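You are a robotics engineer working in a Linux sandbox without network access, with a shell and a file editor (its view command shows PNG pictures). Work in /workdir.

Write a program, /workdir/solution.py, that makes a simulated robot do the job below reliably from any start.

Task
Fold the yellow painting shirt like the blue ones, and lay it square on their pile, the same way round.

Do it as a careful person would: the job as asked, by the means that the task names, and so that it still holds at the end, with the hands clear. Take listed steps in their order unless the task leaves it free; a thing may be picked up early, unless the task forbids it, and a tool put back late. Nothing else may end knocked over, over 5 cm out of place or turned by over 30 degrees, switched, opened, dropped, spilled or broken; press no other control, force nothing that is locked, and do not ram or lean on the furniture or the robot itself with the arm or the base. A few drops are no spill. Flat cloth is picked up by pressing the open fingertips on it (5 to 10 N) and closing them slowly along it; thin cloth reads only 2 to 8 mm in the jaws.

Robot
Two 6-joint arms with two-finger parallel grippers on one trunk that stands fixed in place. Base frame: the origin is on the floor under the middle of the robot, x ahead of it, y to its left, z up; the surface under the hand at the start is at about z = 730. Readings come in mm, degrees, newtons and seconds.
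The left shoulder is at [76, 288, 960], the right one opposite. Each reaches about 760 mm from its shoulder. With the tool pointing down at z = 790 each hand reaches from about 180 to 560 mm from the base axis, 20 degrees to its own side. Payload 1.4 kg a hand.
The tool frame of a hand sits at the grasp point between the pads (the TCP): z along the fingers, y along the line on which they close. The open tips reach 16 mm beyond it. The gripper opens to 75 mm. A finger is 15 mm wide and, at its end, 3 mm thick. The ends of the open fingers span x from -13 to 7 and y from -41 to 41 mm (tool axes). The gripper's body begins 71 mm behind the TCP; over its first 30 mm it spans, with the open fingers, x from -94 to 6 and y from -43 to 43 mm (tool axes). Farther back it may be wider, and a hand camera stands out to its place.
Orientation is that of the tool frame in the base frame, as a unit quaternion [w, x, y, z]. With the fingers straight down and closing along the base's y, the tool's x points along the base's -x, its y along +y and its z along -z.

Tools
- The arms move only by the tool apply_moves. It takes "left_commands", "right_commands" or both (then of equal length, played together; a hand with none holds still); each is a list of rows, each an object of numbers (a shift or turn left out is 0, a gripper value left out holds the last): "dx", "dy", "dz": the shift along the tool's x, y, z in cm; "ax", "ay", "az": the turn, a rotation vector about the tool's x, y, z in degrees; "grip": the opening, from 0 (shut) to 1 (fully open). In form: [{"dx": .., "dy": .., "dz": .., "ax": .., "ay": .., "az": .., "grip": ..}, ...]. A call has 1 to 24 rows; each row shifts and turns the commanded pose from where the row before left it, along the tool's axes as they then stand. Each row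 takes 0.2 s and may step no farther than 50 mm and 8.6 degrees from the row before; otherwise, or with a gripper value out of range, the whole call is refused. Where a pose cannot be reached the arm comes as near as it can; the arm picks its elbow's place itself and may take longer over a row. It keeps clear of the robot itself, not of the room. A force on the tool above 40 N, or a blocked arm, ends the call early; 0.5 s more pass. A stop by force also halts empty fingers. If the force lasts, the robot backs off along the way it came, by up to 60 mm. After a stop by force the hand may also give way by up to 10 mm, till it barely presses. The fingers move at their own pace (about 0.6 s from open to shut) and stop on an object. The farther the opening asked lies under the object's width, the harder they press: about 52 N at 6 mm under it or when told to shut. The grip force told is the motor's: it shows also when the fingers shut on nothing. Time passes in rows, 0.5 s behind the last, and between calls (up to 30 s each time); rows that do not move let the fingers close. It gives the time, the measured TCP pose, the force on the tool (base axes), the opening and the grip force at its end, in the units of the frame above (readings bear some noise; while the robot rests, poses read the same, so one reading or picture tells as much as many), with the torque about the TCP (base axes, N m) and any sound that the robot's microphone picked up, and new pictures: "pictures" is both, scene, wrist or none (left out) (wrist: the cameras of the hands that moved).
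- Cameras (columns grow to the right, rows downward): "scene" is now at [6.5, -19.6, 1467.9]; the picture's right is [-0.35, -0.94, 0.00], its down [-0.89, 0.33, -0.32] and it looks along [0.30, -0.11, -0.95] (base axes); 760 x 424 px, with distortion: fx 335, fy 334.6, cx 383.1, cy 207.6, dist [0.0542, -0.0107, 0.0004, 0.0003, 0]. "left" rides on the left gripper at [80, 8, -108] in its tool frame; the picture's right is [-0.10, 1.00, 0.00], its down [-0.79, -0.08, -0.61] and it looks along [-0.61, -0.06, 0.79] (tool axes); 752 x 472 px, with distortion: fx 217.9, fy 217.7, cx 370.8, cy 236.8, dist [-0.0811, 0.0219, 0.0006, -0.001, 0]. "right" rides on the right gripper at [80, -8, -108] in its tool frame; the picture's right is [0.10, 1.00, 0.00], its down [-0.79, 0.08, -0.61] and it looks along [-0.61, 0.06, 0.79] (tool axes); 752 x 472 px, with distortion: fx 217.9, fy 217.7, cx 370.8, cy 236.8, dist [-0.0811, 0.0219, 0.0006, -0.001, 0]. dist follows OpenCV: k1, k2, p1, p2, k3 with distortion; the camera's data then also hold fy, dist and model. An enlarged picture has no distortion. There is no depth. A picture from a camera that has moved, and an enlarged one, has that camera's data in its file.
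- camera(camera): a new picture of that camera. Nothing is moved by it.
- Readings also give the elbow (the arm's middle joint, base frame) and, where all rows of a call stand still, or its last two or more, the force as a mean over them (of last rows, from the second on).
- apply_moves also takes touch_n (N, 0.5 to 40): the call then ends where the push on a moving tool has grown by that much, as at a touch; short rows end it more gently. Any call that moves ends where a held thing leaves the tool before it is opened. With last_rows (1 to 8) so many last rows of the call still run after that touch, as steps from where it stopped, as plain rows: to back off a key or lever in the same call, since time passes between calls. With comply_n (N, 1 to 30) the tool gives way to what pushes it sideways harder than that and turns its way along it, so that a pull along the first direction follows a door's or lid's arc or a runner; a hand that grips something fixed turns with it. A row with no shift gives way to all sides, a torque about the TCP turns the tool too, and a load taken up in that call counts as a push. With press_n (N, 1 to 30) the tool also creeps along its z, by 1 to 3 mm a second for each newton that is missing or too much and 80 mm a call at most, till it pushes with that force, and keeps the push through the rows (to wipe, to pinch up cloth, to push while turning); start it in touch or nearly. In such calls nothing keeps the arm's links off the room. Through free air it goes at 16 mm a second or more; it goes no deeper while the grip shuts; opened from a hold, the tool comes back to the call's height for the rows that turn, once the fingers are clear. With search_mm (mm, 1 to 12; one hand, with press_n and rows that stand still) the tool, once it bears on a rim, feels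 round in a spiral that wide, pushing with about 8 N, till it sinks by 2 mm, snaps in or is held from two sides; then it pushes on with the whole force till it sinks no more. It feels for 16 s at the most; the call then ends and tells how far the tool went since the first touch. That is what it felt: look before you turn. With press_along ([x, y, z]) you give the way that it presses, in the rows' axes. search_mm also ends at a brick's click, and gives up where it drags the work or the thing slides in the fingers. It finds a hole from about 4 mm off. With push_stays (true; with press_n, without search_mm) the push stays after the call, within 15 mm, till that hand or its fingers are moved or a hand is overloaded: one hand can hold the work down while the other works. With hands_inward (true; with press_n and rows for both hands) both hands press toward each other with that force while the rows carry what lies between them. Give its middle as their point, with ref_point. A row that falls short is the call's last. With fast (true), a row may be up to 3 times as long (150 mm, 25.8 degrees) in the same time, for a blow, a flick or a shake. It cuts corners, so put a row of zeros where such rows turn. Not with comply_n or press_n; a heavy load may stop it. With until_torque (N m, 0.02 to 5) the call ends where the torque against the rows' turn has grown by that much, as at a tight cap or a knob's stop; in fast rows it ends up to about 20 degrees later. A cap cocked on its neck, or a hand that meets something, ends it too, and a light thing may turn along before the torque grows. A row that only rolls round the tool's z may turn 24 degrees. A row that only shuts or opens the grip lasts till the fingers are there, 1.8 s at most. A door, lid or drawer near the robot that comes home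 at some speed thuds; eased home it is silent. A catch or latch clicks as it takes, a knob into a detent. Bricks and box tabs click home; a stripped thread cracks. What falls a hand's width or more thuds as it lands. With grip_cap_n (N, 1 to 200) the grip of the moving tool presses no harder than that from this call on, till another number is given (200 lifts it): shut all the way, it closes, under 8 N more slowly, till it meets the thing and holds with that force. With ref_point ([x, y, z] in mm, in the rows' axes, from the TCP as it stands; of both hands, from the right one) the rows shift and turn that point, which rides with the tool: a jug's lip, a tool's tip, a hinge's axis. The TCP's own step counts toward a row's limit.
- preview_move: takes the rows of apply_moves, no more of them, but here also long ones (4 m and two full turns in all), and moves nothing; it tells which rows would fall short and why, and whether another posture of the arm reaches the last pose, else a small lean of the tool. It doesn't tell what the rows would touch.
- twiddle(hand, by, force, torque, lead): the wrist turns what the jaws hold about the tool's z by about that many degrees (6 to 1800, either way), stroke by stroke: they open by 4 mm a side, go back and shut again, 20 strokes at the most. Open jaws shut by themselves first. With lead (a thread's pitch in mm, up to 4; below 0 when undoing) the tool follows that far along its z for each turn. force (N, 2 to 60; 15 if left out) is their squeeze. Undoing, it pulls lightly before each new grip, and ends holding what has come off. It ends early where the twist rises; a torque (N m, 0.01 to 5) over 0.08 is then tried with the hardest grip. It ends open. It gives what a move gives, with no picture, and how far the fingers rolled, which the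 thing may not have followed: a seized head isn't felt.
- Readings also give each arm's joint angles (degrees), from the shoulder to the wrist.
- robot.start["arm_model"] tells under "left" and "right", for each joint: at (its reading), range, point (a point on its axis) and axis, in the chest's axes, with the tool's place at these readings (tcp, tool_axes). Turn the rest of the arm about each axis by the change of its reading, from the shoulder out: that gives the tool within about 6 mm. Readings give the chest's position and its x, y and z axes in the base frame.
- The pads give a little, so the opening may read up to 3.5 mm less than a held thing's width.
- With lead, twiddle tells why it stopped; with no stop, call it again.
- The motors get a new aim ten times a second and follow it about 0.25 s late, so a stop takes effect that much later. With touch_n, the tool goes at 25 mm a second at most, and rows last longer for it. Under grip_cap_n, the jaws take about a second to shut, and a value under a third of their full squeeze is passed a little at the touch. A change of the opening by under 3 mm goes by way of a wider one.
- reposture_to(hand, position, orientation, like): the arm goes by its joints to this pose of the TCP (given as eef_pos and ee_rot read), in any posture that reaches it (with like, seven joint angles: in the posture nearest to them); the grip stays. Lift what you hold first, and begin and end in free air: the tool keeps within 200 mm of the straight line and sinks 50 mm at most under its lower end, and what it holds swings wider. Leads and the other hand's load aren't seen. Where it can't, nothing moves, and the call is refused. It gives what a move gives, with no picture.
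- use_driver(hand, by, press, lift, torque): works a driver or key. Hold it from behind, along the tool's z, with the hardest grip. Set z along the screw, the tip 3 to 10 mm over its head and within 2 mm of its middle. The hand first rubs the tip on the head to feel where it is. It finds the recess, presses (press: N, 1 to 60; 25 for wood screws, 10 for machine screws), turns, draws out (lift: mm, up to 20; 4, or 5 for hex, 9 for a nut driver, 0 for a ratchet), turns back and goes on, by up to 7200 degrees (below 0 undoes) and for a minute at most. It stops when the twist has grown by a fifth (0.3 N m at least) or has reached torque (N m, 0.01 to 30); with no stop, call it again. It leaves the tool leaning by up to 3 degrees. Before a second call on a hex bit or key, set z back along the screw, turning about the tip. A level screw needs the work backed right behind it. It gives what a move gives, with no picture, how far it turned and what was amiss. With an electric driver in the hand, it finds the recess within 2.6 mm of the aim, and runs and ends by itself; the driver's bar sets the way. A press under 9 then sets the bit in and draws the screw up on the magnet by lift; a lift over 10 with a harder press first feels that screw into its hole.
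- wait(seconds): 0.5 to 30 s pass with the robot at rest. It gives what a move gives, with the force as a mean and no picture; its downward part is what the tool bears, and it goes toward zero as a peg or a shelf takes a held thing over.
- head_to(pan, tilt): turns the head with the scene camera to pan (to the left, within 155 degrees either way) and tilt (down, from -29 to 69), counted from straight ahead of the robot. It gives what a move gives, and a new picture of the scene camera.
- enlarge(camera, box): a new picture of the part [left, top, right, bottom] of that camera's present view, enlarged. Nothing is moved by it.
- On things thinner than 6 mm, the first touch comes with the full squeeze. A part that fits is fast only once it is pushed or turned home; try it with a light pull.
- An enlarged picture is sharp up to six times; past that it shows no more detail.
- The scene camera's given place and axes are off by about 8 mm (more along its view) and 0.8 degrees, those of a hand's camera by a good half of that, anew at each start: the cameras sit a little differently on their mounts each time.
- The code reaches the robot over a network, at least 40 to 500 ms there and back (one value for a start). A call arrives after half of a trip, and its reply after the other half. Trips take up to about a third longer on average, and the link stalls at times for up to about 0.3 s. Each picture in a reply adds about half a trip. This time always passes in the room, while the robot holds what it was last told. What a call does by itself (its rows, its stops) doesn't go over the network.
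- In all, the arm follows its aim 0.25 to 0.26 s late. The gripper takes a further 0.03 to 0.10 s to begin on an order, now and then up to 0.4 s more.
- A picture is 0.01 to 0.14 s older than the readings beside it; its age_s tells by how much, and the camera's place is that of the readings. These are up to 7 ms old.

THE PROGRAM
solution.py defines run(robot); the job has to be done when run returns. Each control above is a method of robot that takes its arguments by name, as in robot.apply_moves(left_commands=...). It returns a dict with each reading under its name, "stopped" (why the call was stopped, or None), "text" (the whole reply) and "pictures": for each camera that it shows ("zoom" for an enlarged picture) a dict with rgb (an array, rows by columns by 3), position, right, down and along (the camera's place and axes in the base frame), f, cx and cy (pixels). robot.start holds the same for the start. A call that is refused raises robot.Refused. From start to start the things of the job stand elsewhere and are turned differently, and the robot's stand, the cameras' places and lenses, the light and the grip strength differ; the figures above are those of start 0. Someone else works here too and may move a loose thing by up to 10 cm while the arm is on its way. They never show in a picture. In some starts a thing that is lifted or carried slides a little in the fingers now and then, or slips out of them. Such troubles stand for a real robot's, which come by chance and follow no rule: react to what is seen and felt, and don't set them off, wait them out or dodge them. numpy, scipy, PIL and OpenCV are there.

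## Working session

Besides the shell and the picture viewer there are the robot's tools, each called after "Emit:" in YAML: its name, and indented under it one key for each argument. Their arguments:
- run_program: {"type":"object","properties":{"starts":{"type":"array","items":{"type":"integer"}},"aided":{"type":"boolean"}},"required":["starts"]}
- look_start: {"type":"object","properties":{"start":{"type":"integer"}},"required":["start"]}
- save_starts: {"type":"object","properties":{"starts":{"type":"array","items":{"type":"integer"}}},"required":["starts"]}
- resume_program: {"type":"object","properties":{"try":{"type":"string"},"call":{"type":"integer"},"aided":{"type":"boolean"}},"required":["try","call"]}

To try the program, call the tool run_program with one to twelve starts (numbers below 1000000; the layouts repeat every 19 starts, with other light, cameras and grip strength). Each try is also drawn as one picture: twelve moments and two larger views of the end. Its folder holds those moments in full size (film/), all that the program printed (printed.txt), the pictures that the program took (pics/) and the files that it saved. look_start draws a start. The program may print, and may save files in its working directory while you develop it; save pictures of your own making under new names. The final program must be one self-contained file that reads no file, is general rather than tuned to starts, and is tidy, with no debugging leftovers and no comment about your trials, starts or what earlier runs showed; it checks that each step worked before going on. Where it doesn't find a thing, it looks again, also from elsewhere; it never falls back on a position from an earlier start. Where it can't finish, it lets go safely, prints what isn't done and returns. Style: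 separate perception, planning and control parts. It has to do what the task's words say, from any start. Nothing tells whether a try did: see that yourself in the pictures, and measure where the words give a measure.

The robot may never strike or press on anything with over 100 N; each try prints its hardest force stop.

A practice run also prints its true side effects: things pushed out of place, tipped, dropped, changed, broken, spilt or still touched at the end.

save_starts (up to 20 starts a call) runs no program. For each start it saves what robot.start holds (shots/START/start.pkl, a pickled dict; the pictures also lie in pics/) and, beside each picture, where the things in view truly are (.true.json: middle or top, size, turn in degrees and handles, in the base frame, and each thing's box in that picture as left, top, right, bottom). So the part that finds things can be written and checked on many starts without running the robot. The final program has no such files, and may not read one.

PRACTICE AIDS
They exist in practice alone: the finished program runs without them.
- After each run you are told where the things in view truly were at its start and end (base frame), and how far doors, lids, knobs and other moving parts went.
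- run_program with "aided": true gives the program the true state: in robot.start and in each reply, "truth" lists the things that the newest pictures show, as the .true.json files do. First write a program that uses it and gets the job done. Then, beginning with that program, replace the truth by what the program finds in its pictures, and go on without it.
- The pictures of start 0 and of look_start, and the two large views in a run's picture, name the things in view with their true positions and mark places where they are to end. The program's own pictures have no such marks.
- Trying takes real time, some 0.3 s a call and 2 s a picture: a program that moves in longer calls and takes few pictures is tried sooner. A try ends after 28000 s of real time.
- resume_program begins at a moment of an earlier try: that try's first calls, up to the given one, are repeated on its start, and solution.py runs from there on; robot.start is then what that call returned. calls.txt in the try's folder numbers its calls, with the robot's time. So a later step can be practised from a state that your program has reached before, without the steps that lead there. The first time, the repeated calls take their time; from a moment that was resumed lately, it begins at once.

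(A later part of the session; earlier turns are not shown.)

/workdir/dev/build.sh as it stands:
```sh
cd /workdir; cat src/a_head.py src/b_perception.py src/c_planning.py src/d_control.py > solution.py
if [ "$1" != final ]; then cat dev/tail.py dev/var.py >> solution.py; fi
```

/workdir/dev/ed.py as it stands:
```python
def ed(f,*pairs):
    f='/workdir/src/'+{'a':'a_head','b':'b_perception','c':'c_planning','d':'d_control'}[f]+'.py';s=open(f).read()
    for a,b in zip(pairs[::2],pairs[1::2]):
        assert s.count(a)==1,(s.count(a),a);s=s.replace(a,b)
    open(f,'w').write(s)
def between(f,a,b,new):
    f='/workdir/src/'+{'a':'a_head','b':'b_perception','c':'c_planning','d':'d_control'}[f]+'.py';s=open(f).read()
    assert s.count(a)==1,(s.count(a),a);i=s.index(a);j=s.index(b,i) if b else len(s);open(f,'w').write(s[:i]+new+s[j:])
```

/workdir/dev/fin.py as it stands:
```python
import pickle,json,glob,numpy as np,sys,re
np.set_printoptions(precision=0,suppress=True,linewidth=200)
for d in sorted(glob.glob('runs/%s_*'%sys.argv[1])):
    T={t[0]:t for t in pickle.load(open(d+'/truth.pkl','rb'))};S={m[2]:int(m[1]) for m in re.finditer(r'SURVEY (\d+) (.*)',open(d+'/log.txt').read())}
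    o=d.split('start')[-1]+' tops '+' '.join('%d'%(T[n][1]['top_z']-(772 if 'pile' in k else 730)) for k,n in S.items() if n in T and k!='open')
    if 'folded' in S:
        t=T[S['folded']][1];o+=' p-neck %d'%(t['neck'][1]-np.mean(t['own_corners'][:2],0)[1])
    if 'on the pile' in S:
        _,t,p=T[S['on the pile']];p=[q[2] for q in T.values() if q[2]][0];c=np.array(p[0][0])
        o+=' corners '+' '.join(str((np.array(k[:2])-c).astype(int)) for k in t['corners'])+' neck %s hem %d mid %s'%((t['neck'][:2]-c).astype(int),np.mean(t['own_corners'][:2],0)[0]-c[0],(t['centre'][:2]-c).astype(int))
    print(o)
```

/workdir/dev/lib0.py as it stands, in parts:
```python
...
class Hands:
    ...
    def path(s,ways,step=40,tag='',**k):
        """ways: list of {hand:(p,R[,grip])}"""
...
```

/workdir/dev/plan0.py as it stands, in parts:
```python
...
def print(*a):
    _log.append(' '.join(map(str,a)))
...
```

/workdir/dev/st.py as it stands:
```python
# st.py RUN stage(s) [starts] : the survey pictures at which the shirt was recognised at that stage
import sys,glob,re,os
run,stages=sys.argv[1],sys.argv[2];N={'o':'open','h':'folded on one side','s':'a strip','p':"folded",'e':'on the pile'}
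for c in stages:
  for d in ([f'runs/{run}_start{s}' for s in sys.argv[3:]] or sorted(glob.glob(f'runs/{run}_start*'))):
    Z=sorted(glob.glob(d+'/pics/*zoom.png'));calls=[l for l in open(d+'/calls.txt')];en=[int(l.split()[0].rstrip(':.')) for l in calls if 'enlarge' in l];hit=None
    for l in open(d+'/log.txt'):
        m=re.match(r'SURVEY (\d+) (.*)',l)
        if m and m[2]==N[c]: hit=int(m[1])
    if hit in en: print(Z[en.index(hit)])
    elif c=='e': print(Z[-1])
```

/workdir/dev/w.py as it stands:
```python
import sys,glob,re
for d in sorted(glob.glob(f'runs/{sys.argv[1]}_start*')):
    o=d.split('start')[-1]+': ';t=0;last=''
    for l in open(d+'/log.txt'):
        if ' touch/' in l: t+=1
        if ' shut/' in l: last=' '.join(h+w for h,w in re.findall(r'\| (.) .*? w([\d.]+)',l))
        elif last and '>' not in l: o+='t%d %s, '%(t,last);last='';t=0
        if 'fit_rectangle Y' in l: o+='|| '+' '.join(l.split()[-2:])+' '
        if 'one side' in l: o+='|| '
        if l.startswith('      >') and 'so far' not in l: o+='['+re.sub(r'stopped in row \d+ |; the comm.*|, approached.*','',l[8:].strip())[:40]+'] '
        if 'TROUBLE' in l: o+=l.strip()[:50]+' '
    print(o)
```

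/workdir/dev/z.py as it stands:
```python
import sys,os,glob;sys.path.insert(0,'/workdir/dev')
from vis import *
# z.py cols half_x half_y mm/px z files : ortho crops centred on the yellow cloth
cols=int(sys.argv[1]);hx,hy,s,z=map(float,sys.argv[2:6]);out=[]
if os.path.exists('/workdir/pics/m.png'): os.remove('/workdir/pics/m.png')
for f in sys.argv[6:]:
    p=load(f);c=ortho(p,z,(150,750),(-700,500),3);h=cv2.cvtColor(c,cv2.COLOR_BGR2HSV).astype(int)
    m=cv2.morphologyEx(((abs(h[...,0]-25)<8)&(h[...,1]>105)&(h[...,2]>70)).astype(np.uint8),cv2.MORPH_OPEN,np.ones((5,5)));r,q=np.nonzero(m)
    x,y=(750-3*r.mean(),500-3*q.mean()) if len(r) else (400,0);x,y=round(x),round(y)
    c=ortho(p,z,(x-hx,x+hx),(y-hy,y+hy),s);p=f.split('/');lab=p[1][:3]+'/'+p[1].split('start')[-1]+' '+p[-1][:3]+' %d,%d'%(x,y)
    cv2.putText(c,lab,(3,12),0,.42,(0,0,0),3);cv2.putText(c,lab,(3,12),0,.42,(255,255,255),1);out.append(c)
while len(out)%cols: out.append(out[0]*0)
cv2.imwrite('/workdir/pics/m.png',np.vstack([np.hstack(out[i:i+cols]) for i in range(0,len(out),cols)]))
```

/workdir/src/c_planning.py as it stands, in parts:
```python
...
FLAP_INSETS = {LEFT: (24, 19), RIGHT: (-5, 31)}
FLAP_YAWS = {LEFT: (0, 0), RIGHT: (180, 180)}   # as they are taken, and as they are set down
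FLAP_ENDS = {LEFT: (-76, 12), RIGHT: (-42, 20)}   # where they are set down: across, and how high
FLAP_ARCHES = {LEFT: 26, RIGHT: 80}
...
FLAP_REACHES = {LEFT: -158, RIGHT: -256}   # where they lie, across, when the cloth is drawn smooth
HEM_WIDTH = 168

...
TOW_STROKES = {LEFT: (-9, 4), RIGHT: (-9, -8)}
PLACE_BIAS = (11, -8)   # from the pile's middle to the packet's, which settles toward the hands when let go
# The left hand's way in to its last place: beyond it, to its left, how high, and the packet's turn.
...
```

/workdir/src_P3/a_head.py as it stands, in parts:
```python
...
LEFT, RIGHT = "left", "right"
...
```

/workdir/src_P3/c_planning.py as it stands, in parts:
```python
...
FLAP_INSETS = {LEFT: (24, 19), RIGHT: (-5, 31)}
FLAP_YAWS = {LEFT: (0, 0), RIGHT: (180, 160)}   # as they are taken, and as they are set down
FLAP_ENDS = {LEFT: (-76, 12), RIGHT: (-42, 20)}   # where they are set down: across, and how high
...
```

```bash
cd /workdir && cat src/b_perception.py
```

```text
# ======================================================================================
# Perception
# ======================================================================================

YELLOW_HUE, BLUE_HUE = 23, 107
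HUE_SPREAD = {YELLOW_HUE: 7, BLUE_HUE: 10}
HEM_STRETCH = (12, 42)   # where, from the hem, its width is taken


def white_balanced(rgb):
    """The picture without its colour cast, which is told by its greyest parts."""
    pixels = rgb[::4, ::4].reshape(-1, 3).astype(float)
    pixels = np.vstack([pixels[(pixels.max(1) > 60) & (pixels.max(1) < 250)], np.ones(3)])
    colours, grey = pixels / pixels.mean(1, keepdims=True), np.ones(3)
    for _ in range(3):
        distances = np.linalg.norm(colours - grey, axis=1)
        grey = np.median(colours[distances <= np.percentile(distances, 25)], 0)
    return np.ascontiguousarray(np.clip(rgb / np.clip(grey, 0.7, 1.35), 0, 255), np.uint8)


class View:
    """A picture together with its camera."""

    def __init__(self, picture):
        self.rgb = white_balanced(np.asarray(picture["rgb"]))
        self.position = np.array(picture["position"], float)
        self.axes = np.array([picture[name] for name in ("right", "down", "along")], float)
        self.matrix = np.array([[picture["f"], 0, picture["cx"]],
                                [0, picture.get("fy", picture["f"]), picture["cy"]], [0, 0, 1]])
        self.distortion = np.array(picture.get("dist", np.zeros(5)), float)

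    def rays(self, pixels):
        flat = cv2.undistortPointsIter(np.asarray(pixels, float).reshape(-1, 1, 2), self.matrix,
                                       self.distortion, None, None, (3, 50, 1e-8))[:, 0]
        rays = np.c_[flat, np.ones(len(flat))] @ self.axes
        return rays / np.linalg.norm(rays, axis=1, keepdims=True)

    def pixels(self, points):
        own = (np.asarray(points, float) - self.position) @ self.axes.T
        return cv2.projectPoints(own, np.zeros(3), np.zeros(3), self.matrix, self.distortion)[0][:, 0]

    def on_level(self, pixels, z):
        return hit_level(self.position, self.rays(pixels), z)

    def colour_edges(self, hue):
        """The closed edges, in pixels, of all cloth with this hue."""
        fine = cv2.resize(cv2.GaussianBlur(self.rgb, (3, 3), 0.6), None, fx=2, fy=2)
        hsv = cv2.cvtColor(fine, cv2.COLOR_RGB2HSV).astype(np.int16)
        saturation = hsv[..., 1] * (abs(hsv[..., 0] - hue) <= HUE_SPREAD[hue]) * (hsv[..., 2] > 16)
        strong = saturation[(saturation > 80) & (hsv[..., 2] > 70)]
        limit = 0.58 * np.percentile(strong, 70) if len(strong) else 255
        mask = cv2.medianBlur((saturation > limit).astype(np.uint8), 5)
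        contours = cv2.findContours(mask, cv2.RETR_LIST, cv2.CHAIN_APPROX_NONE)[0]
        return [contour[::2, 0] / 2 - 0.25 for contour in contours if len(contour) > 60]


def hit_level(position, rays, z):
    """Where rays from this position come down to the height z."""
    return position[:2] + rays[:, :2] * (z - position[2]) / np.minimum(rays[:, 2:], -0.02)


def hidden(position, points, balls):
    """Which points the plate, or any of the balls (x, y, z, radius), hides from this position."""
    lines = points - position
    with np.errstate(divide="ignore", invalid="ignore"):
        shares = (PLATE[:, None] + [[[-12]], [[12]]] - position) / lines
    behind_plate = np.maximum(shares.min(0).max(1), 0) < np.minimum(shares.max(0).min(1), 1)
    centres = balls[:, :3] - position
    share = np.clip(lines @ centres.T / (lines ** 2).sum(1, keepdims=True), 0, 1)
    miss = np.linalg.norm(share[..., None] * lines[:, None] - centres, axis=2)
    return behind_plate | (miss < balls[:, 3]).any(1)


def area_of(outline):
    return cv2.contourArea(np.asarray(outline, np.float32))


class Shape:
    """Cloth of one hue seen from above: what all the outlines share, less the holes of the print.

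    Its rim may lie at any of the heights; the print lies at the last of them.
    """

    MARGIN = 150

    def __init__(self, hue, heights, outlines, holes=()):
        self.hue, self.heights, self.holes = hue, heights, holes
        self.flat = np.ptp(heights) < 5
        self.corner = np.floor(outlines[0].min(0)) - self.MARGIN
        self.size = (np.ptp(outlines[0], axis=0) + 2 * self.MARGIN).astype(int)[::-1]
        self.grid = np.min([self.draw([outline]) for outline in outlines], 0)
        self.area = float(self.grid.sum())
        self.rim_field = self.distance_field(self.grid)
        self.print_field = self.distance_field(1 - self.draw(holes))
        rims = cv2.findContours(self.grid, cv2.RETR_EXTERNAL, cv2.CHAIN_APPROX_NONE)[0]
        self.outline = max(rims, key=len)[:, 0] + self.corner if rims else outlines[0]
        self.middle = self.outline.mean(0)

    def draw(self, outlines):
        grid = np.zeros(self.size, np.uint8)
        if len(outlines):
            cv2.fillPoly(grid, [np.round(line - self.corner).astype(np.int32) for line in outlines], 1)
        return grid

    @staticmethod
    def distance_field(grid):
        outside = cv2.distanceTransform(1 - grid, cv2.DIST_L2, 5)
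        inside = cv2.distanceTransform(grid, cv2.DIST_L2, 5)
        return cv2.GaussianBlur(np.clip(outside - inside, -400, 400), (0, 0), 1.0)

    def read(self, distances, points):
        return ndimage.map_coordinates(distances, (points - self.corner).T[::-1], output=float,
                                       order=1, mode="nearest")

    def beyond(self, points):
        """How far points lie outside the rim; below zero inside."""
        return self.read(self.rim_field, points)

    def miss(self, position, rays):
        """By how much rays miss the nearest edge of the colour, be it rim or print."""
        rim = np.min([self.beyond(hit_level(position, rays, z)) for z in self.heights], 0)
        dots = self.read(self.print_field, hit_level(position, rays, self.heights[-1]))
        return np.maximum(rim, dots)

    def open_rim(self, view, balls):
        """The points of the rim where the cloth ends, rather than passes behind the robot."""
        rim = self.outline[::4]
        return rim[~hidden(view.position, np.c_[rim, np.full(len(rim), self.heights[0])], balls)]


def find_cloth(view, hue, heights):
    """The largest piece of cloth with this hue, or None."""
    edges = sorted(view.colour_edges(hue), key=area_of)
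    if not edges or area_of(edges[-1]) < 800:
        return None
    rim = edges.pop()
    holes = [view.on_level(edge, heights[-1]) for edge in edges
             if cv2.pointPolygonTest(rim.astype(np.float32), edge.mean(0), True) > 12]
    return Shape(hue, heights, [view.on_level(rim, z) for z in heights],
                 [hole for hole in holes if area_of(hole) > 150])


def fit_cut(outline, rim):
    """Lay the shirt's cut over a rim. Gives the hem's frame, the scale and the share that fits."""
    if len(rim) < 50:
        return Frame(np.zeros(2), 0), 1.0, 0.0
    cut = Shape(YELLOW_HUE, (CLOTH_Z,), [outline])

    def misfit(x):
        return np.r_[cut.beyond(Frame(x[:2], x[2]).to_own(rim) / (1 + x[3] / 100)), [x[3]] * 5]

    fits = []
    for heading in range(-135, 181, 45):
        x = np.r_[rim.mean(0) - 240 * unit(heading), heading, 0]
        for softness in (20, 2):
            fit = least_squares(misfit, x, loss="cauchy", f_scale=softness, max_nfev=30)
            x = fit.x
        fits.append(fit)
    fit = min(fits, key=lambda fit: fit.cost)
    return Frame(fit.x[:2], wrap(fit.x[2])), 1 + fit.x[3] / 100, float(np.mean(abs(fit.fun) < 6))


def fit_rectangle(shape, heading):
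    """The rectangle along a shape's four sides, headed as near to this heading as may be."""
    body = cv2.morphologyEx(shape.grid, cv2.MORPH_OPEN, cv2.getStructuringElement(cv2.MORPH_ELLIPSE, (61, 61)))
    middle, _, turn = cv2.minAreaRect(cv2.findNonZero(body if body.any() else shape.grid))
    frame = Frame(shape.corner + middle, heading + (turn - heading + 45) % 90 - 45)

    def misfit(x):
        return Rectangle(x[:2], *x[2:]).beyond(shape.outline)

    x = np.r_[frame.origin, frame.heading, 2 * np.percentile(abs(frame.to_own(shape.outline)), 90, axis=0)]
    x = least_squares(misfit, x, loss="cauchy", f_scale=5).x
    return Rectangle(x[:2], *x[2:])


def side_edges(rim, first, last):
    """Where a strip of cloth ends on either side, along this stretch; from its rim, in its own frame."""
    rim = rim[abs(rim[:, 1]) < 160]
    cuts = [rim[abs(rim[:, 0] - along) < 4, 1] for along in np.linspace(first, last, 7)]
    ends = [(cut.min(), cut.max()) for cut in cuts if len(cut)]
    return np.median(ends, 0) if len(ends) > 3 else None


def hem_edges(view, hem):
    """The side edges of the yellow shirt next to its hem, or None if they do not show."""
    edges = [edge for edge in view.colour_edges(YELLOW_HUE) if area_of(edge) > 150]
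    return side_edges(hem.to_own(view.on_level(np.vstack(edges), CLOTH_Z + 4)), *HEM_STRETCH) if edges else None


def fit_trailing(guess, rim):
    """How a packet that is held by its near end trails, told by a part of its rim: along, to the left, and turned."""
    def cost(along, left, turn):
        moved = replace(guess, origin=guess.to_base((along, left)), heading=guess.heading + turn)
        off_hands = left - 0.4 * guess.length * unit(turn)[1]
        return (np.log1p((moved.beyond(rim) / 8) ** 2).sum() / 3
                + (along / 8) ** 2 + (off_hands / 8) ** 2 + (turn / 6) ** 2)

    return np.array(min(product(range(-20, 21, 4), range(-26, 27, 2), range(-15, 16)), key=lambda way: cost(*way)))


OPEN, HALF_FOLDED, STRIP, PACKET, STACKED = "open", "folded on one side", "a strip", "folded", "on the pile"

# The cut as it lies after the first fold, and the heights of the cloth's rim at each stage.
FOLD_LINE = 96
HALF_FOLDED_CUT = np.vstack([[(0, FOLD_LINE - 4), (428, FOLD_LINE - 4)], SHIRT_CUT[5:]])
RIM_HEIGHTS = {OPEN: (CLOTH_Z,), HALF_FOLDED: (CLOTH_Z, CLOTH_Z + 4), STRIP: (CLOTH_Z + 1, CLOTH_Z + 9),
               PACKET: (CLOTH_Z + 3, CLOTH_Z + 18), STACKED: (PILE_TOP + 3, PILE_TOP + 18)}
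PILE_HEIGHTS = (TABLE_Z + 8, TABLE_Z + 22, PILE_TOP - 5)


@dataclass
class Shirt:
    """The yellow shirt: how far it is folded, its shape, and its frame, which points to the collar."""
    stage: str
    shape: Shape
    frame: Frame
    view: View
    balls: np.ndarray
    scale: float = 1.0


def recognise_shirt(view, balls, pile):
    """The yellow shirt at one of its stages, or None."""
    seen = find_cloth(view, YELLOW_HUE, RIM_HEIGHTS[OPEN])
    if seen is None or seen.area < 24e3:
        return None
    if seen.area > 86e3:
        stage, cut = (OPEN, SHIRT_CUT) if seen.area > 132e3 else (HALF_FOLDED, HALF_FOLDED_CUT)
        frame, scale, fitting = fit_cut(cut, seen.open_rim(view, balls))
        outline = frame.to_base(cut * scale) if stage == OPEN and fitting > 0.95 else seen.outline
        shape = Shape(YELLOW_HUE, RIM_HEIGHTS[stage], [outline], seen.holes)
        return Shirt(stage, shape, frame, view, balls, scale) if fitting > 0.35 else None
    if seen.area > 60e3:
        shape = find_cloth(view, YELLOW_HUE, RIM_HEIGHTS[STRIP])
        return Shirt(STRIP, shape, fit_rectangle(shape, -90), view, balls)
    shape = find_cloth(view, YELLOW_HUE, RIM_HEIGHTS[STACKED if pile.beyond(seen.middle) < 10 else PACKET])
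    to_go = np.linalg.norm(shape.middle - pile.origin)
    heading = np.interp(to_go, (0, 320), (pile.heading, 80))   # the packet turns on its way to the pile
    return Shirt(STACKED if to_go < 45 else PACKET, shape, fit_rectangle(shape, heading), view, balls)


PILE_ROUNDING = 10   # how much wider the pile is than its fitted outline, whose edges are rounded
EDGE_TOLERANCE, STICKING_TOLERANCE, COLLAR_POINTS = 25, 15, 15


def stacking_faults(shirt, pile):
    """In what ways the shirt on the pile falls short of lying neatly."""
    size = np.array([pile.length, pile.width + PILE_ROUNDING])
    packet, rim = shirt.frame, shirt.shape.outline
    own_rim = packet.to_own(rim)
    measures = {
        "its size differs from the pile's by": (abs(size - (packet.length, packet.width)).max(), EDGE_TOLERANCE),
        "an edge is off the pile's by": (abs(abs(pile.to_own(packet.surroundings(0))) - size / 2).max(), EDGE_TOLERANCE),
        "a part sticks out by": ((packet.beyond(rim) - COLLAR_POINTS * (own_rim[:, 0] > packet.length / 2)).max(),
                                 STICKING_TOLERANCE)}
    return [f"{what} {amount:.0f} mm" for what, (amount, most) in measures.items() if amount > most]


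def camera_shift(view, read, opening):
    """How far a hand's camera sits from its stated place, in tool axes, told by the open fingertips."""
    tips = np.array([read.tcp + read.axes @ [4.4, side * (opening / 2 + 2.3), 16] for side in (-1, 1)])
    seen = []
    for column, row in view.pixels(tips).astype(int):
        patch = cv2.GaussianBlur(view.rgb[row - 30:row + 42, column - 38:column + 38].max(2), (3, 3), 0)
        finger, behind = np.percentile(patch, (4, 50))
        _, labels = cv2.connectedComponents((patch < finger + 0.35 * (behind - finger)).astype(np.uint8))
        rising = labels[-1][labels[-1] > 0]
        if not len(rising):
            return None
        rows, columns = np.nonzero(labels == np.bincount(rising).argmax())
        if rows.min() == 0:
            return None
        seen.append([column - 38 + columns[rows <= rows.min() + 2].mean(), row - 30 + rows.min()])
    across = [np.eye(3) - np.outer(ray, ray) for ray in view.rays(seen)]
    shift = np.linalg.solve(sum(across) + 0.02 * np.eye(3),
                            sum(a @ (tip - view.position) for a, tip in zip(across, tips)))
    return read.axes.T @ shift if np.linalg.norm(shift) < 22 else None


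# How far a hand may be from where it is thought to be: along x, y and z, and turned about them.
FIRST_DOUBT = np.array([30, 30, 14, 6, 6, 6])
FLAT_DOUBT = np.array([15, 15, 5, 1.5, 1.5, 1.5])
THICK_DOUBT = np.array([15, 15, 2, 0.5, 0.5, 1.5])


def locate_hand(view, guess, shape, balls, doubt):
    """The true pose of a hand, from where its camera sees a known shape; and the share that fits."""
    edges = view.colour_edges(shape.hue)
    if not edges:
        return guess, 0.0
    pixels = np.vstack(edges)[::2]
    rays = view.rays(pixels)
    ground = hit_level(view.position, rays, shape.heights[0])
    usable = ((pixels > 3).all(1) & (pixels < np.array(view.rgb.shape[1::-1]) - 4).all(1)
              & (rays[:, 2] < -0.25) & (shape.beyond(ground) < 140)
              & ~hidden(view.position, np.c_[ground, np.full(len(ground), shape.heights[0])], balls))
    rays = rays[usable]
    if len(rays) < 60:
        return guess, 0.0
    weights = np.minimum(1, 1.3 * -rays[:, 2]) ** 1.5
    grain = 2 if shape.flat else 4

    def misfit(x):
        turn = Rotation.from_rotvec(x[3:], degrees=True).as_matrix()
        return weights * shape.miss(guess.tip + x[:3] + turn @ (view.position - guess.tip), rays @ turn.T)

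    def softened(x, softness):
        misses = misfit(x)
        return np.r_[misses / np.sqrt((softness ** 2 + misses ** 2) * len(misses) / 60), x / doubt]

    shifts = [np.array([dx, dy, 0, 0, 0, 0.0]) for dx in range(-108, 109, 12) for dy in range(-108, 109, 12)]
    fits = []
    for x in [np.zeros(6)] + sorted(shifts, key=lambda x: (softened(x, 8) ** 2).sum())[:3]:
        for softness in (4 * grain, 2 * grain, grain):
            fit = least_squares(softened, x + 0.01, args=(softness,), x_scale=doubt / 4, max_nfev=25)
            x = fit.x
        fits.append(fit)
    x = min(fits, key=lambda fit: fit.cost).x
    true = Pose(guess.tip + x[:3], Rotation.from_rotvec(x[3:], degrees=True).as_matrix() @ guess.axes)
    return true, float(np.mean(abs(misfit(x)) < 2 * grain))
```

```bash
cd /workdir && python3 - <<'E'
import sys;sys.path.insert(0,'dev')
from ed import *
ed('c','RIGHT: (180, 180)}','RIGHT: (180, 160)}','RIGHT: (-42, 20)}','RIGHT: (-24, 20)}','HEM_WIDTH = 168','HEM_WIDTH = 170','PLACE_BIAS = (11, -8)','PLACE_BIAS = (11, -5)')
E
cat > dev/var.py <<'E'
_A={}
_B=dict(FLAP_YAWS={LEFT:(0,0),RIGHT:(180,148)},FLAP_ENDS={LEFT:(-76,12),RIGHT:(-18,20)})
_VARIANTS={i:(_A,_B)[i%2] for i in range(19)}
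E
sh dev/build.sh; cat dev/all.sh; python3 -c "print([(s,s%19) for s in (152,153,154,155,156,157,158,159,160,161,162,169)])"
```

```text
cd /workdir; date; python3 dev/w.py $1 | sed 's/t2 //g' | cut -c1-200; python3 dev/z.py 4 125 250 1.15 735 $(python3 dev/st.py $1 s); cp pics/m.png pics/m2.png; python3 dev/z.py 6 135 145 1 750 $(python3 dev/st.py $1 p); cp pics/m.png pics/m1.png;  python3 dev/z.py 6 150 135 0.85 780 $(python3 dev/st.py $1 e)
[(152, 0), (153, 1), (154, 2), (155, 3), (156, 4), (157, 5), (158, 6), (159, 7), (160, 8), (161, 9), (162, 10), (169, 17)]
```

Emit:
run_program:
  starts: [152,153,154,155,156,157,158,159,160,161,162,169]
  aided: true

```text
start 152: the program ran to its end; ended at 200 s after 94 calls; force stops 0; side effects: none; picture: runs/028_start152/film.png
truly, at the start (base frame, mm): yellow painting shirt middle [406.0, -83.0, 732.0], its own corners (two of the hem, then the upper outer ends) [[167.0, 73.0, 732.0], [182.0, -260.0, 732.0], [532.0, -330.0, 733.0], [509.0, 174.0, 733.0]], the middle of its top edge [609.0, -74.0, 732.0], 100% lying open; folded painting shirt middle [308.0, -483.0, 761.0], turned -89.0 degrees; folded painting shirt middle [306.0, -480.0, 740.0], turned -91.0 degrees
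truly, at the end (base frame, mm): yellow painting shirt middle [295.0, -478.0, 783.0], its own corners (two of the hem, then the upper outer ends) [[375.0, -449.0, 781.0], [378.0, -496.0, 785.0], [349.0, -440.0, 789.0], [308.0, -498.0, 779.0]], the middle of its top edge [413.0, -482.0, 773.0], 29% lying open; folded painting shirt middle [308.0, -483.0, 761.0], turned -89.0 degrees; folded painting shirt middle [306.0, -480.0, 740.0], turned -91.0 degrees
truly, parts that move: door lever turns from 0 (shut) to 40 (open) degrees: -0 at the start, -0 to -0 on the way, -0 at the end
Done: the shirt lies folded on the pile.

start 153: the program ran to its end; ended at 173 s after 88 calls; force stops 0; side effects: none; picture: runs/028_start153/film.png
truly, at the start (base frame, mm): yellow painting shirt middle [416.0, 80.0, 732.0], its own corners (two of the hem, then the upper outer ends) [[196.0, 262.0, 732.0], [174.0, -70.0, 732.0], [514.0, -179.0, 733.0], [547.0, 324.0, 733.0]], the middle of its top edge [619.0, 67.0, 732.0], 100% lying open; folded painting shirt middle [308.0, -383.0, 761.0], turned -89.0 degrees; folded painting shirt middle [306.0, -380.0, 740.0], turned -91.0 degrees
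truly, at the end (base frame, mm): yellow painting shirt middle [300.0, -377.0, 784.0], its own corners (two of the hem, then the upper outer ends) [[384.0, -352.0, 783.0], [363.0, -409.0, 781.0], [345.0, -324.0, 793.0], [339.0, -413.0, 780.0]], the middle of its top edge [416.0, -380.0, 773.0], 27% lying open; folded painting shirt middle [308.0, -383.0, 761.0], turned -89.0 degrees; folded painting shirt middle [306.0, -380.0, 740.0], turned -91.0 degrees
truly, parts that move: door lever turns from 0 (shut) to 40 (open) degrees: -0 at the start, -0 to -0 on the way, -0 at the end
Done: the shirt lies folded on the pile.

start 154: the program ran to its end; ended at 191 s after 95 calls; force stops 0; side effects: none; picture: runs/028_start154/film.png
truly, at the start (base frame, mm): yellow painting shirt middle [470.0, -23.0, 732.0], its own corners (two of the hem, then the upper outer ends) [[263.0, 173.0, 732.0], [218.0, -156.0, 732.0], [549.0, -289.0, 733.0], [618.0, 211.0, 733.0]], the middle of its top edge [671.0, -51.0, 732.0], 100% lying open; folded painting shirt middle [358.0, -483.0, 761.0], turned -89.0 degrees; folded painting shirt middle [356.0, -480.0, 740.0], turned -91.0 degrees
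truly, at the end (base frame, mm): yellow painting shirt middle [344.0, -479.0, 784.0], its own corners (two of the hem, then the upper outer ends) [[410.0, -456.0, 780.0], [404.0, -518.0, 785.0], [396.0, -425.0, 788.0], [392.0, -470.0, 777.0]], the middle of its top edge [464.0, -488.0, 773.0], 27% lying open; folded painting shirt middle [357.0, -484.0, 761.0], turned -89.0 degrees; folded painting shirt middle [356.0, -480.0, 740.0], turned -92.0 degrees
truly, parts that move: door lever turns from 0 (shut) to 40 (open) degrees: -0 at the start, -0 to -0 on the way, -0 at the end
Done: the shirt lies folded on the pile.

start 155: the program ran to its end; ended at 181 s after 93 calls; force stops 0; side effects: none; picture: runs/028_start155/film.png
truly, at the start (base frame, mm): yellow painting shirt middle [490.0, 10.0, 732.0], its own corners (two of the hem, then the upper outer ends) [[261.0, 180.0, 732.0], [256.0, -153.0, 732.0], [601.0, -244.0, 733.0], [608.0, 260.0, 733.0]], the middle of its top edge [693.0, 7.0, 732.0], 100% lying open; folded painting shirt middle [358.0, -483.0, 761.0], turned -89.0 degrees; folded painting shirt middle [356.0, -480.0, 740.0], turned -91.0 degrees
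truly, at the end (base frame, mm): yellow painting shirt middle [345.0, -478.0, 784.0], its own corners (two of the hem, then the upper outer ends) [[418.0, -451.0, 780.0], [426.0, -502.0, 786.0], [396.0, -437.0, 791.0], [374.0, -496.0, 778.0]], the middle of its top edge [459.0, -479.0, 773.0], 28% lying open; door lever middle [39.0, 501.0, 1021.0], turned to -0.0 degrees (shut 0.0, open 40.0); folded painting shirt middle [357.0, -483.0, 761.0], turned -89.0 degrees; folded painting shirt middle [356.0, -480.0, 740.0], turned -91.0 degrees
truly, parts that move: door lever turns from 0 (shut) to 40 (open) degrees: -0 at the start, -0 to -0 on the way, -0 at the end
Done: the shirt lies folded on the pile.

start 156: the program ran to its end; ended at 238 s after 93 calls; force stops 0; side effects: none; picture: runs/028_start156/film.png
truly, at the start (base frame, mm): yellow painting shirt middle [440.0, 7.0, 732.0], its own corners (two of the hem, then the upper outer ends) [[201.0, 162.0, 732.0], [217.0, -170.0, 732.0], [567.0, -239.0, 732.0], [542.0, 265.0, 733.0]], the middle of its top edge [643.0, 17.0, 732.0], 100% lying open; folded painting shirt middle [308.0, -483.0, 761.0], turned -89.0 degrees; folded painting shirt middle [306.0, -480.0, 740.0], turned -91.0 degrees
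truly, at the end (base frame, mm): yellow painting shirt middle [299.0, -476.0, 783.0], its own corners (two of the hem, then the upper outer ends) [[366.0, -456.0, 780.0], [368.0, -501.0, 783.0], [342.0, -419.0, 786.0], [339.0, -497.0, 780.0]], the middle of its top edge [420.0, -475.0, 773.0], 29% lying open; folded painting shirt middle [307.0, -483.0, 761.0], turned -89.0 degrees; folded painting shirt middle [306.0, -480.0, 740.0], turned -91.0 degrees; door lever middle [-11.0, 501.0, 1021.0], turned to -0.0 degrees (shut 0.0, open 40.0)
truly, parts that move: door lever turns from 0 (shut) to 40 (open) degrees: -0 at the start, -0 to -0 on the way, -0 at the end
Done: the shirt lies folded on the pile.

start 157: the program ran to its end; ended at 181 s after 88 calls; force stops 0; side effects: none; picture: runs/028_start157/film.png
truly, at the start (base frame, mm): yellow painting shirt middle [488.0, 107.0, 732.0], its own corners (two of the hem, then the upper outer ends) [[242.0, 251.0, 732.0], [274.0, -80.0, 732.0], [626.0, -133.0, 733.0], [578.0, 369.0, 733.0]], the middle of its top edge [690.0, 127.0, 732.0], 100% lying open; folded painting shirt middle [408.0, -383.0, 761.0], turned -89.0 degrees; folded painting shirt middle [406.0, -380.0, 740.0], turned -91.0 degrees
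truly, at the end (base frame, mm): yellow painting shirt middle [391.0, -377.0, 784.0], its own corners (two of the hem, then the upper outer ends) [[451.0, -324.0, 783.0], [464.0, -379.0, 778.0], [435.0, -319.0, 795.0], [384.0, -341.0, 783.0]], the middle of its top edge [514.0, -361.0, 773.0], 28% lying open; folded painting shirt middle [408.0, -383.0, 761.0], turned -89.0 degrees; folded painting shirt middle [406.0, -380.0, 740.0], turned -91.0 degrees
truly, parts that move: door lever turns from 0 (shut) to 40 (open) degrees: -0 at the start, -0 to -0 on the way, -0 at the end
Done: the shirt lies folded on the pile.

start 158: the program ran to its end; ended at 171 s after 88 calls; force stops 0; side effects: none; picture: runs/028_start158/film.png
truly, at the start (base frame, mm): yellow painting shirt middle [428.0, -54.0, 732.0], its own corners (two of the hem, then the upper outer ends) [[220.0, 141.0, 732.0], [177.0, -189.0, 732.0], [509.0, -319.0, 733.0], [574.0, 181.0, 733.0]], the middle of its top edge [629.0, -80.0, 732.0], 100% lying open; folded painting shirt middle [308.0, -483.0, 761.0], turned -89.0 degrees; folded painting shirt middle [306.0, -480.0, 740.0], turned -91.0 degrees
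truly, at the end (base frame, mm): yellow painting shirt middle [293.0, -474.0, 783.0], its own corners (two of the hem, then the upper outer ends) [[362.0, -440.0, 781.0], [370.0, -476.0, 782.0], [338.0, -418.0, 787.0], [332.0, -495.0, 784.0]], the middle of its top edge [413.0, -481.0, 773.0], 29% lying open; folded painting shirt middle [308.0, -483.0, 761.0], turned -89.0 degrees; folded painting shirt middle [306.0, -480.0, 740.0], turned -91.0 degrees; door lever middle [-11.0, 501.0, 1021.0], turned to -0.0 degrees (shut 0.0, open 40.0)
truly, parts that move: door lever turns from 0 (shut) to 40 (open) degrees: -0 at the start, -0 to -0 on the way, -0 at the end
Done: the shirt lies folded on the pile.

start 159: the program ran to its end; ended at 203 s after 87 calls; force stops 0; side effects: none; picture: runs/028_start159/film.png
truly, at the start (base frame, mm): yellow painting shirt middle [420.0, 84.0, 732.0], its own corners (two of the hem, then the upper outer ends) [[179.0, 237.0, 732.0], [199.0, -96.0, 732.0], [549.0, -161.0, 733.0], [520.0, 343.0, 733.0]], the middle of its top edge [623.0, 96.0, 732.0], 100% lying open; folded painting shirt middle [358.0, -383.0, 761.0], turned -89.0 degrees; folded painting shirt middle [356.0, -380.0, 740.0], turned -91.0 degrees
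truly, at the end (base frame, mm): yellow painting shirt middle [344.0, -381.0, 784.0], its own corners (two of the hem, then the upper outer ends) [[431.0, -364.0, 783.0], [435.0, -389.0, 783.0], [393.0, -331.0, 787.0], [350.0, -416.0, 781.0]], the middle of its top edge [448.0, -362.0, 776.0], 25% lying open; folded painting shirt middle [358.0, -383.0, 761.0], turned -89.0 degrees; folded painting shirt middle [356.0, -380.0, 740.0], turned -91.0 degrees
truly, parts that move: door lever turns from 0 (shut) to 40 (open) degrees: -0 at the start, -0 to -0 on the way, -0 at the end
Done: the shirt lies folded on the pile.

start 160: the program ran to its end; ended at 183 s after 94 calls; force stops 0; side effects: none; picture: runs/028_start160/film.png
truly, at the start (base frame, mm): yellow painting shirt middle [461.0, 57.0, 732.0], its own corners (two of the hem, then the upper outer ends) [[225.0, 217.0, 732.0], [235.0, -116.0, 732.0], [583.0, -192.0, 733.0], [568.0, 313.0, 733.0]], the middle of its top edge [664.0, 63.0, 732.0], 100% lying open; folded painting shirt middle [358.0, -383.0, 761.0], turned -89.0 degrees; folded painting shirt middle [356.0, -380.0, 740.0], turned -91.0 degrees
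truly, at the end (base frame, mm): yellow painting shirt middle [342.0, -379.0, 784.0], its own corners (two of the hem, then the upper outer ends) [[411.0, -368.0, 781.0], [406.0, -418.0, 786.0], [395.0, -328.0, 787.0], [388.0, -419.0, 786.0]], the middle of its top edge [463.0, -386.0, 773.0], 28% lying open; folded painting shirt middle [358.0, -383.0, 761.0], turned -89.0 degrees; folded painting shirt middle [356.0, -380.0, 740.0], turned -91.0 degrees
truly, parts that move: door lever turns from 0 (shut) to 40 (open) degrees: -0 at the start, -0 to -0 on the way, -0 at the end
Done: the shirt lies folded on the pile.

start 161: the program ran to its end; ended at 185 s after 88 calls; force stops 0; side effects: none; picture: runs/028_start161/film.png
truly, at the start (base frame, mm): yellow painting shirt middle [418.0, 94.0, 732.0], its own corners (two of the hem, then the upper outer ends) [[198.0, 274.0, 732.0], [177.0, -58.0, 732.0], [517.0, -165.0, 733.0], [548.0, 338.0, 733.0]], the middle of its top edge [621.0, 81.0, 732.0], 100% lying open; folded painting shirt middle [308.0, -383.0, 761.0], turned -89.0 degrees; folded painting shirt middle [306.0, -380.0, 740.0], turned -91.0 degrees
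truly, at the end (base frame, mm): yellow painting shirt middle [294.0, -383.0, 785.0], its own corners (two of the hem, then the upper outer ends) [[377.0, -367.0, 781.0], [380.0, -405.0, 779.0], [336.0, -334.0, 791.0], [304.0, -344.0, 781.0]], the middle of its top edge [405.0, -377.0, 773.0], 26% lying open; folded painting shirt middle [308.0, -383.0, 761.0], turned -89.0 degrees; folded painting shirt middle [306.0, -380.0, 740.0], turned -91.0 degrees
truly, parts that move: door lever turns from 0 (shut) to 40 (open) degrees: -0 at the start, -0 to -0 on the way, -0 at the end
Done: the shirt lies folded on the pile.

start 162: the program ran to its end; ended at 172 s after 88 calls; force stops 0; side effects: none; picture: runs/028_start162/film.png
truly, at the start (base frame, mm): yellow painting shirt middle [447.0, 97.0, 732.0], its own corners (two of the hem, then the upper outer ends) [[247.0, 300.0, 732.0], [191.0, -29.0, 732.0], [518.0, -171.0, 733.0], [602.0, 327.0, 733.0]], the middle of its top edge [647.0, 63.0, 732.0], 100% lying open; folded painting shirt middle [358.0, -333.0, 761.0], turned -89.0 degrees; folded painting shirt middle [356.0, -330.0, 740.0], turned -91.0 degrees
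truly, at the end (base frame, mm): yellow painting shirt middle [340.0, -334.0, 784.0], its own corners (two of the hem, then the upper outer ends) [[418.0, -317.0, 779.0], [419.0, -345.0, 783.0], [390.0, -295.0, 795.0], [320.0, -292.0, 784.0]], the middle of its top edge [455.0, -337.0, 773.0], 28% lying open; folded painting shirt middle [358.0, -333.0, 761.0], turned -89.0 degrees; folded painting shirt middle [356.0, -330.0, 740.0], turned -91.0 degrees
truly, parts that move: door lever turns from 0 (shut) to 40 (open) degrees: -0 at the start, -0 to -0 on the way, -0 at the end
Done: the shirt lies folded on the pile.

start 169: the program ran to its end; ended at 181 s after 88 calls; force stops 0; side effects: none; picture: runs/028_start169/film.png
truly, at the start (base frame, mm): yellow painting shirt middle [460.0, 155.0, 732.0], its own corners (two of the hem, then the upper outer ends) [[240.0, 336.0, 732.0], [219.0, 4.0, 732.0], [559.0, -104.0, 733.0], [591.0, 400.0, 733.0]], the middle of its top edge [663.0, 143.0, 732.0], 100% lying open; folded painting shirt middle [358.0, -333.0, 761.0], turned -89.0 degrees; folded painting shirt middle [356.0, -330.0, 740.0], turned -91.0 degrees
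truly, at the end (base frame, mm): yellow painting shirt middle [343.0, -330.0, 784.0], its own corners (two of the hem, then the upper outer ends) [[413.0, -304.0, 780.0], [415.0, -350.0, 783.0], [396.0, -291.0, 785.0], [372.0, -339.0, 779.0]], the middle of its top edge [457.0, -311.0, 773.0], 28% lying open; folded painting shirt middle [357.0, -334.0, 761.0], turned -89.0 degrees; folded painting shirt middle [356.0, -330.0, 740.0], turned -91.0 degrees
truly, parts that move: door lever turns from 0 (shut) to 40 (open) degrees: -0 at the start, -0 to -0 on the way, -0 at the end
Done: the shirt lies folded on the pile.
```

```bash
cd /workdir && sh dev/all.sh 028; python3 dev/fin.py 028
```

```text
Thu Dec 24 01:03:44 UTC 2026
152: l3.8 r3.6, || || l4.6 r3.8, || h-98.7 423x176 l1.9 r3.4, l3.6, || h81.0 219x189 l6.7 r5.3, || h-0.4 212x194 
153: l3.6 r3.2, || || l3.2 r3.6, || h-97.9 423x175 l3.2 r3.6, || h88.4 222x175 l8.3 r6.5, || h-0.7 209x185 
154: l4.0 r3.4, || || l3.7 r3.1, || h-100.3 426x169 l1.9 r3.7, l4.3, || h83.4 223x173 l6.8 r3.7, || h4.4 210x183 
155: l4.2 r3.4, || || l3.8 r3.8, || h-97.2 424x174 l1.9 r3.0, l3.8, || h85.1 220x185 l6.8 r6.1, || h1.1 211x189 
156: l4.3 r3.4, || || l4.1 r3.6, || h-98.3 424x176 l0.0 r4.3, l2.2, || h90.6 217x177 l7.4 r6.2, || h3.2 215x187 
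157: l3.3 r3.3, || || l3.7 r3.3, || h-98.7 422x169 l3.7 r4.1, || h87.1 230x180 l8.1 r7.8, || h5.3 215x189 
158: l4.2 r3.0, || || l3.5 r3.5, || h-98.5 421x176 l3.0 r3.5, || h90.7 212x182 l7.0 r4.8, [right hand out of reach] || h2.5 213x189 
159: l4.0 r3.5, || || l3.2 r3.6, || h-98.6 427x171 l3.1 r2.9, || h77.2 207x173 l7.5 r7.5, || h3.4 200x174 
160: l3.2 r3.6, || || l4.3 r4.0, || h-98.8 425x176 l1.8 r3.6, l4.0, || h80.5 225x179 l7.9 r5.8, || h-1.2 217x183 
161: l3.7 r3.3, || || l4.1 r3.9, || h-99.7 421x169 l2.5 r4.0, || h94.8 195x183 l6.8 r8.0, || h3.8 206x179 
162: l3.8 r2.9, || || l4.3 r3.8, || h-100.0 426x180 l3.6 r3.1, || h78.4 218x185 l7.4 r6.0, || h0.1 209x187 
169: l3.9 r3.1, || || l3.1 r3.4, || h-98.8 422x175 l2.8 r4.8, || h86.5 219x189 l7.0 r4.5, || h1.6 213x190 
152 tops 22 29 36 32 p-neck 43 corners [-108  -83] [ 86 -92] [89 98] [-107   91] neck [105   1] hem 68 mid [-13   5]
153 tops 33 32 39 34 p-neck 53 corners [-102  -73] [100 -79] [93 97] [-91  92] neck [108   3] hem 65 mid [-8  6]
154 tops 25 32 39 35 p-neck 59 corners [ 97 -87] [90 87] [-101   86] [-100  -82] neck [106  -5] hem 49 mid [-14   4]
155 tops 22 30 32 36 p-neck 41 corners [-111  -75] [ 89 -86] [96 94] [-104   96] neck [101   4] hem 64 mid [-13   5]
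156 tops 21 26 37 35 p-neck 41 corners [-102  -79] [105 -82] [ 90 106] [-102   94] neck [112   8] hem 59 mid [-9  7]
157 tops 24 40 35 33 p-neck 59 corners [-98 -90] [ 99 -64] [94 95] [-106   79] neck [106  22] hem 49 mid [-17   6]
158 tops 25 30 41 34 p-neck 48 corners [-106  -80] [101 -79] [ 88 102] [-107   93] neck [105   2] hem 58 mid [-15   9]
159 tops 23 27 36 35 p-neck 26 corners [-106  -79] [ 90 -81] [87 92] [-100   80] neck [90 21] hem 75 mid [-14   2]
160 tops 25 29 34 33 p-neck 62 corners [-115  -66] [ 97 -83] [95 86] [-107   88] neck [105  -3] hem 50 mid [-16   4]
161 tops 23 33 48 37 p-neck -13 corners [-101  -86] [ 86 -77] [83 91] [-98  75] neck [97  6] hem 70 mid [-14   0]
162 tops 22 40 36 32 p-neck 39 corners [-111  -86] [ 88 -94] [86 83] [-106   83] neck [97 -4] hem 60 mid [-18  -1]
169 tops 25 32 41 34 p-neck 45 corners [-109  -83] [ 92 -75] [ 89 102] [-110   83] neck [99 22] hem 56 mid [-15   3]
```

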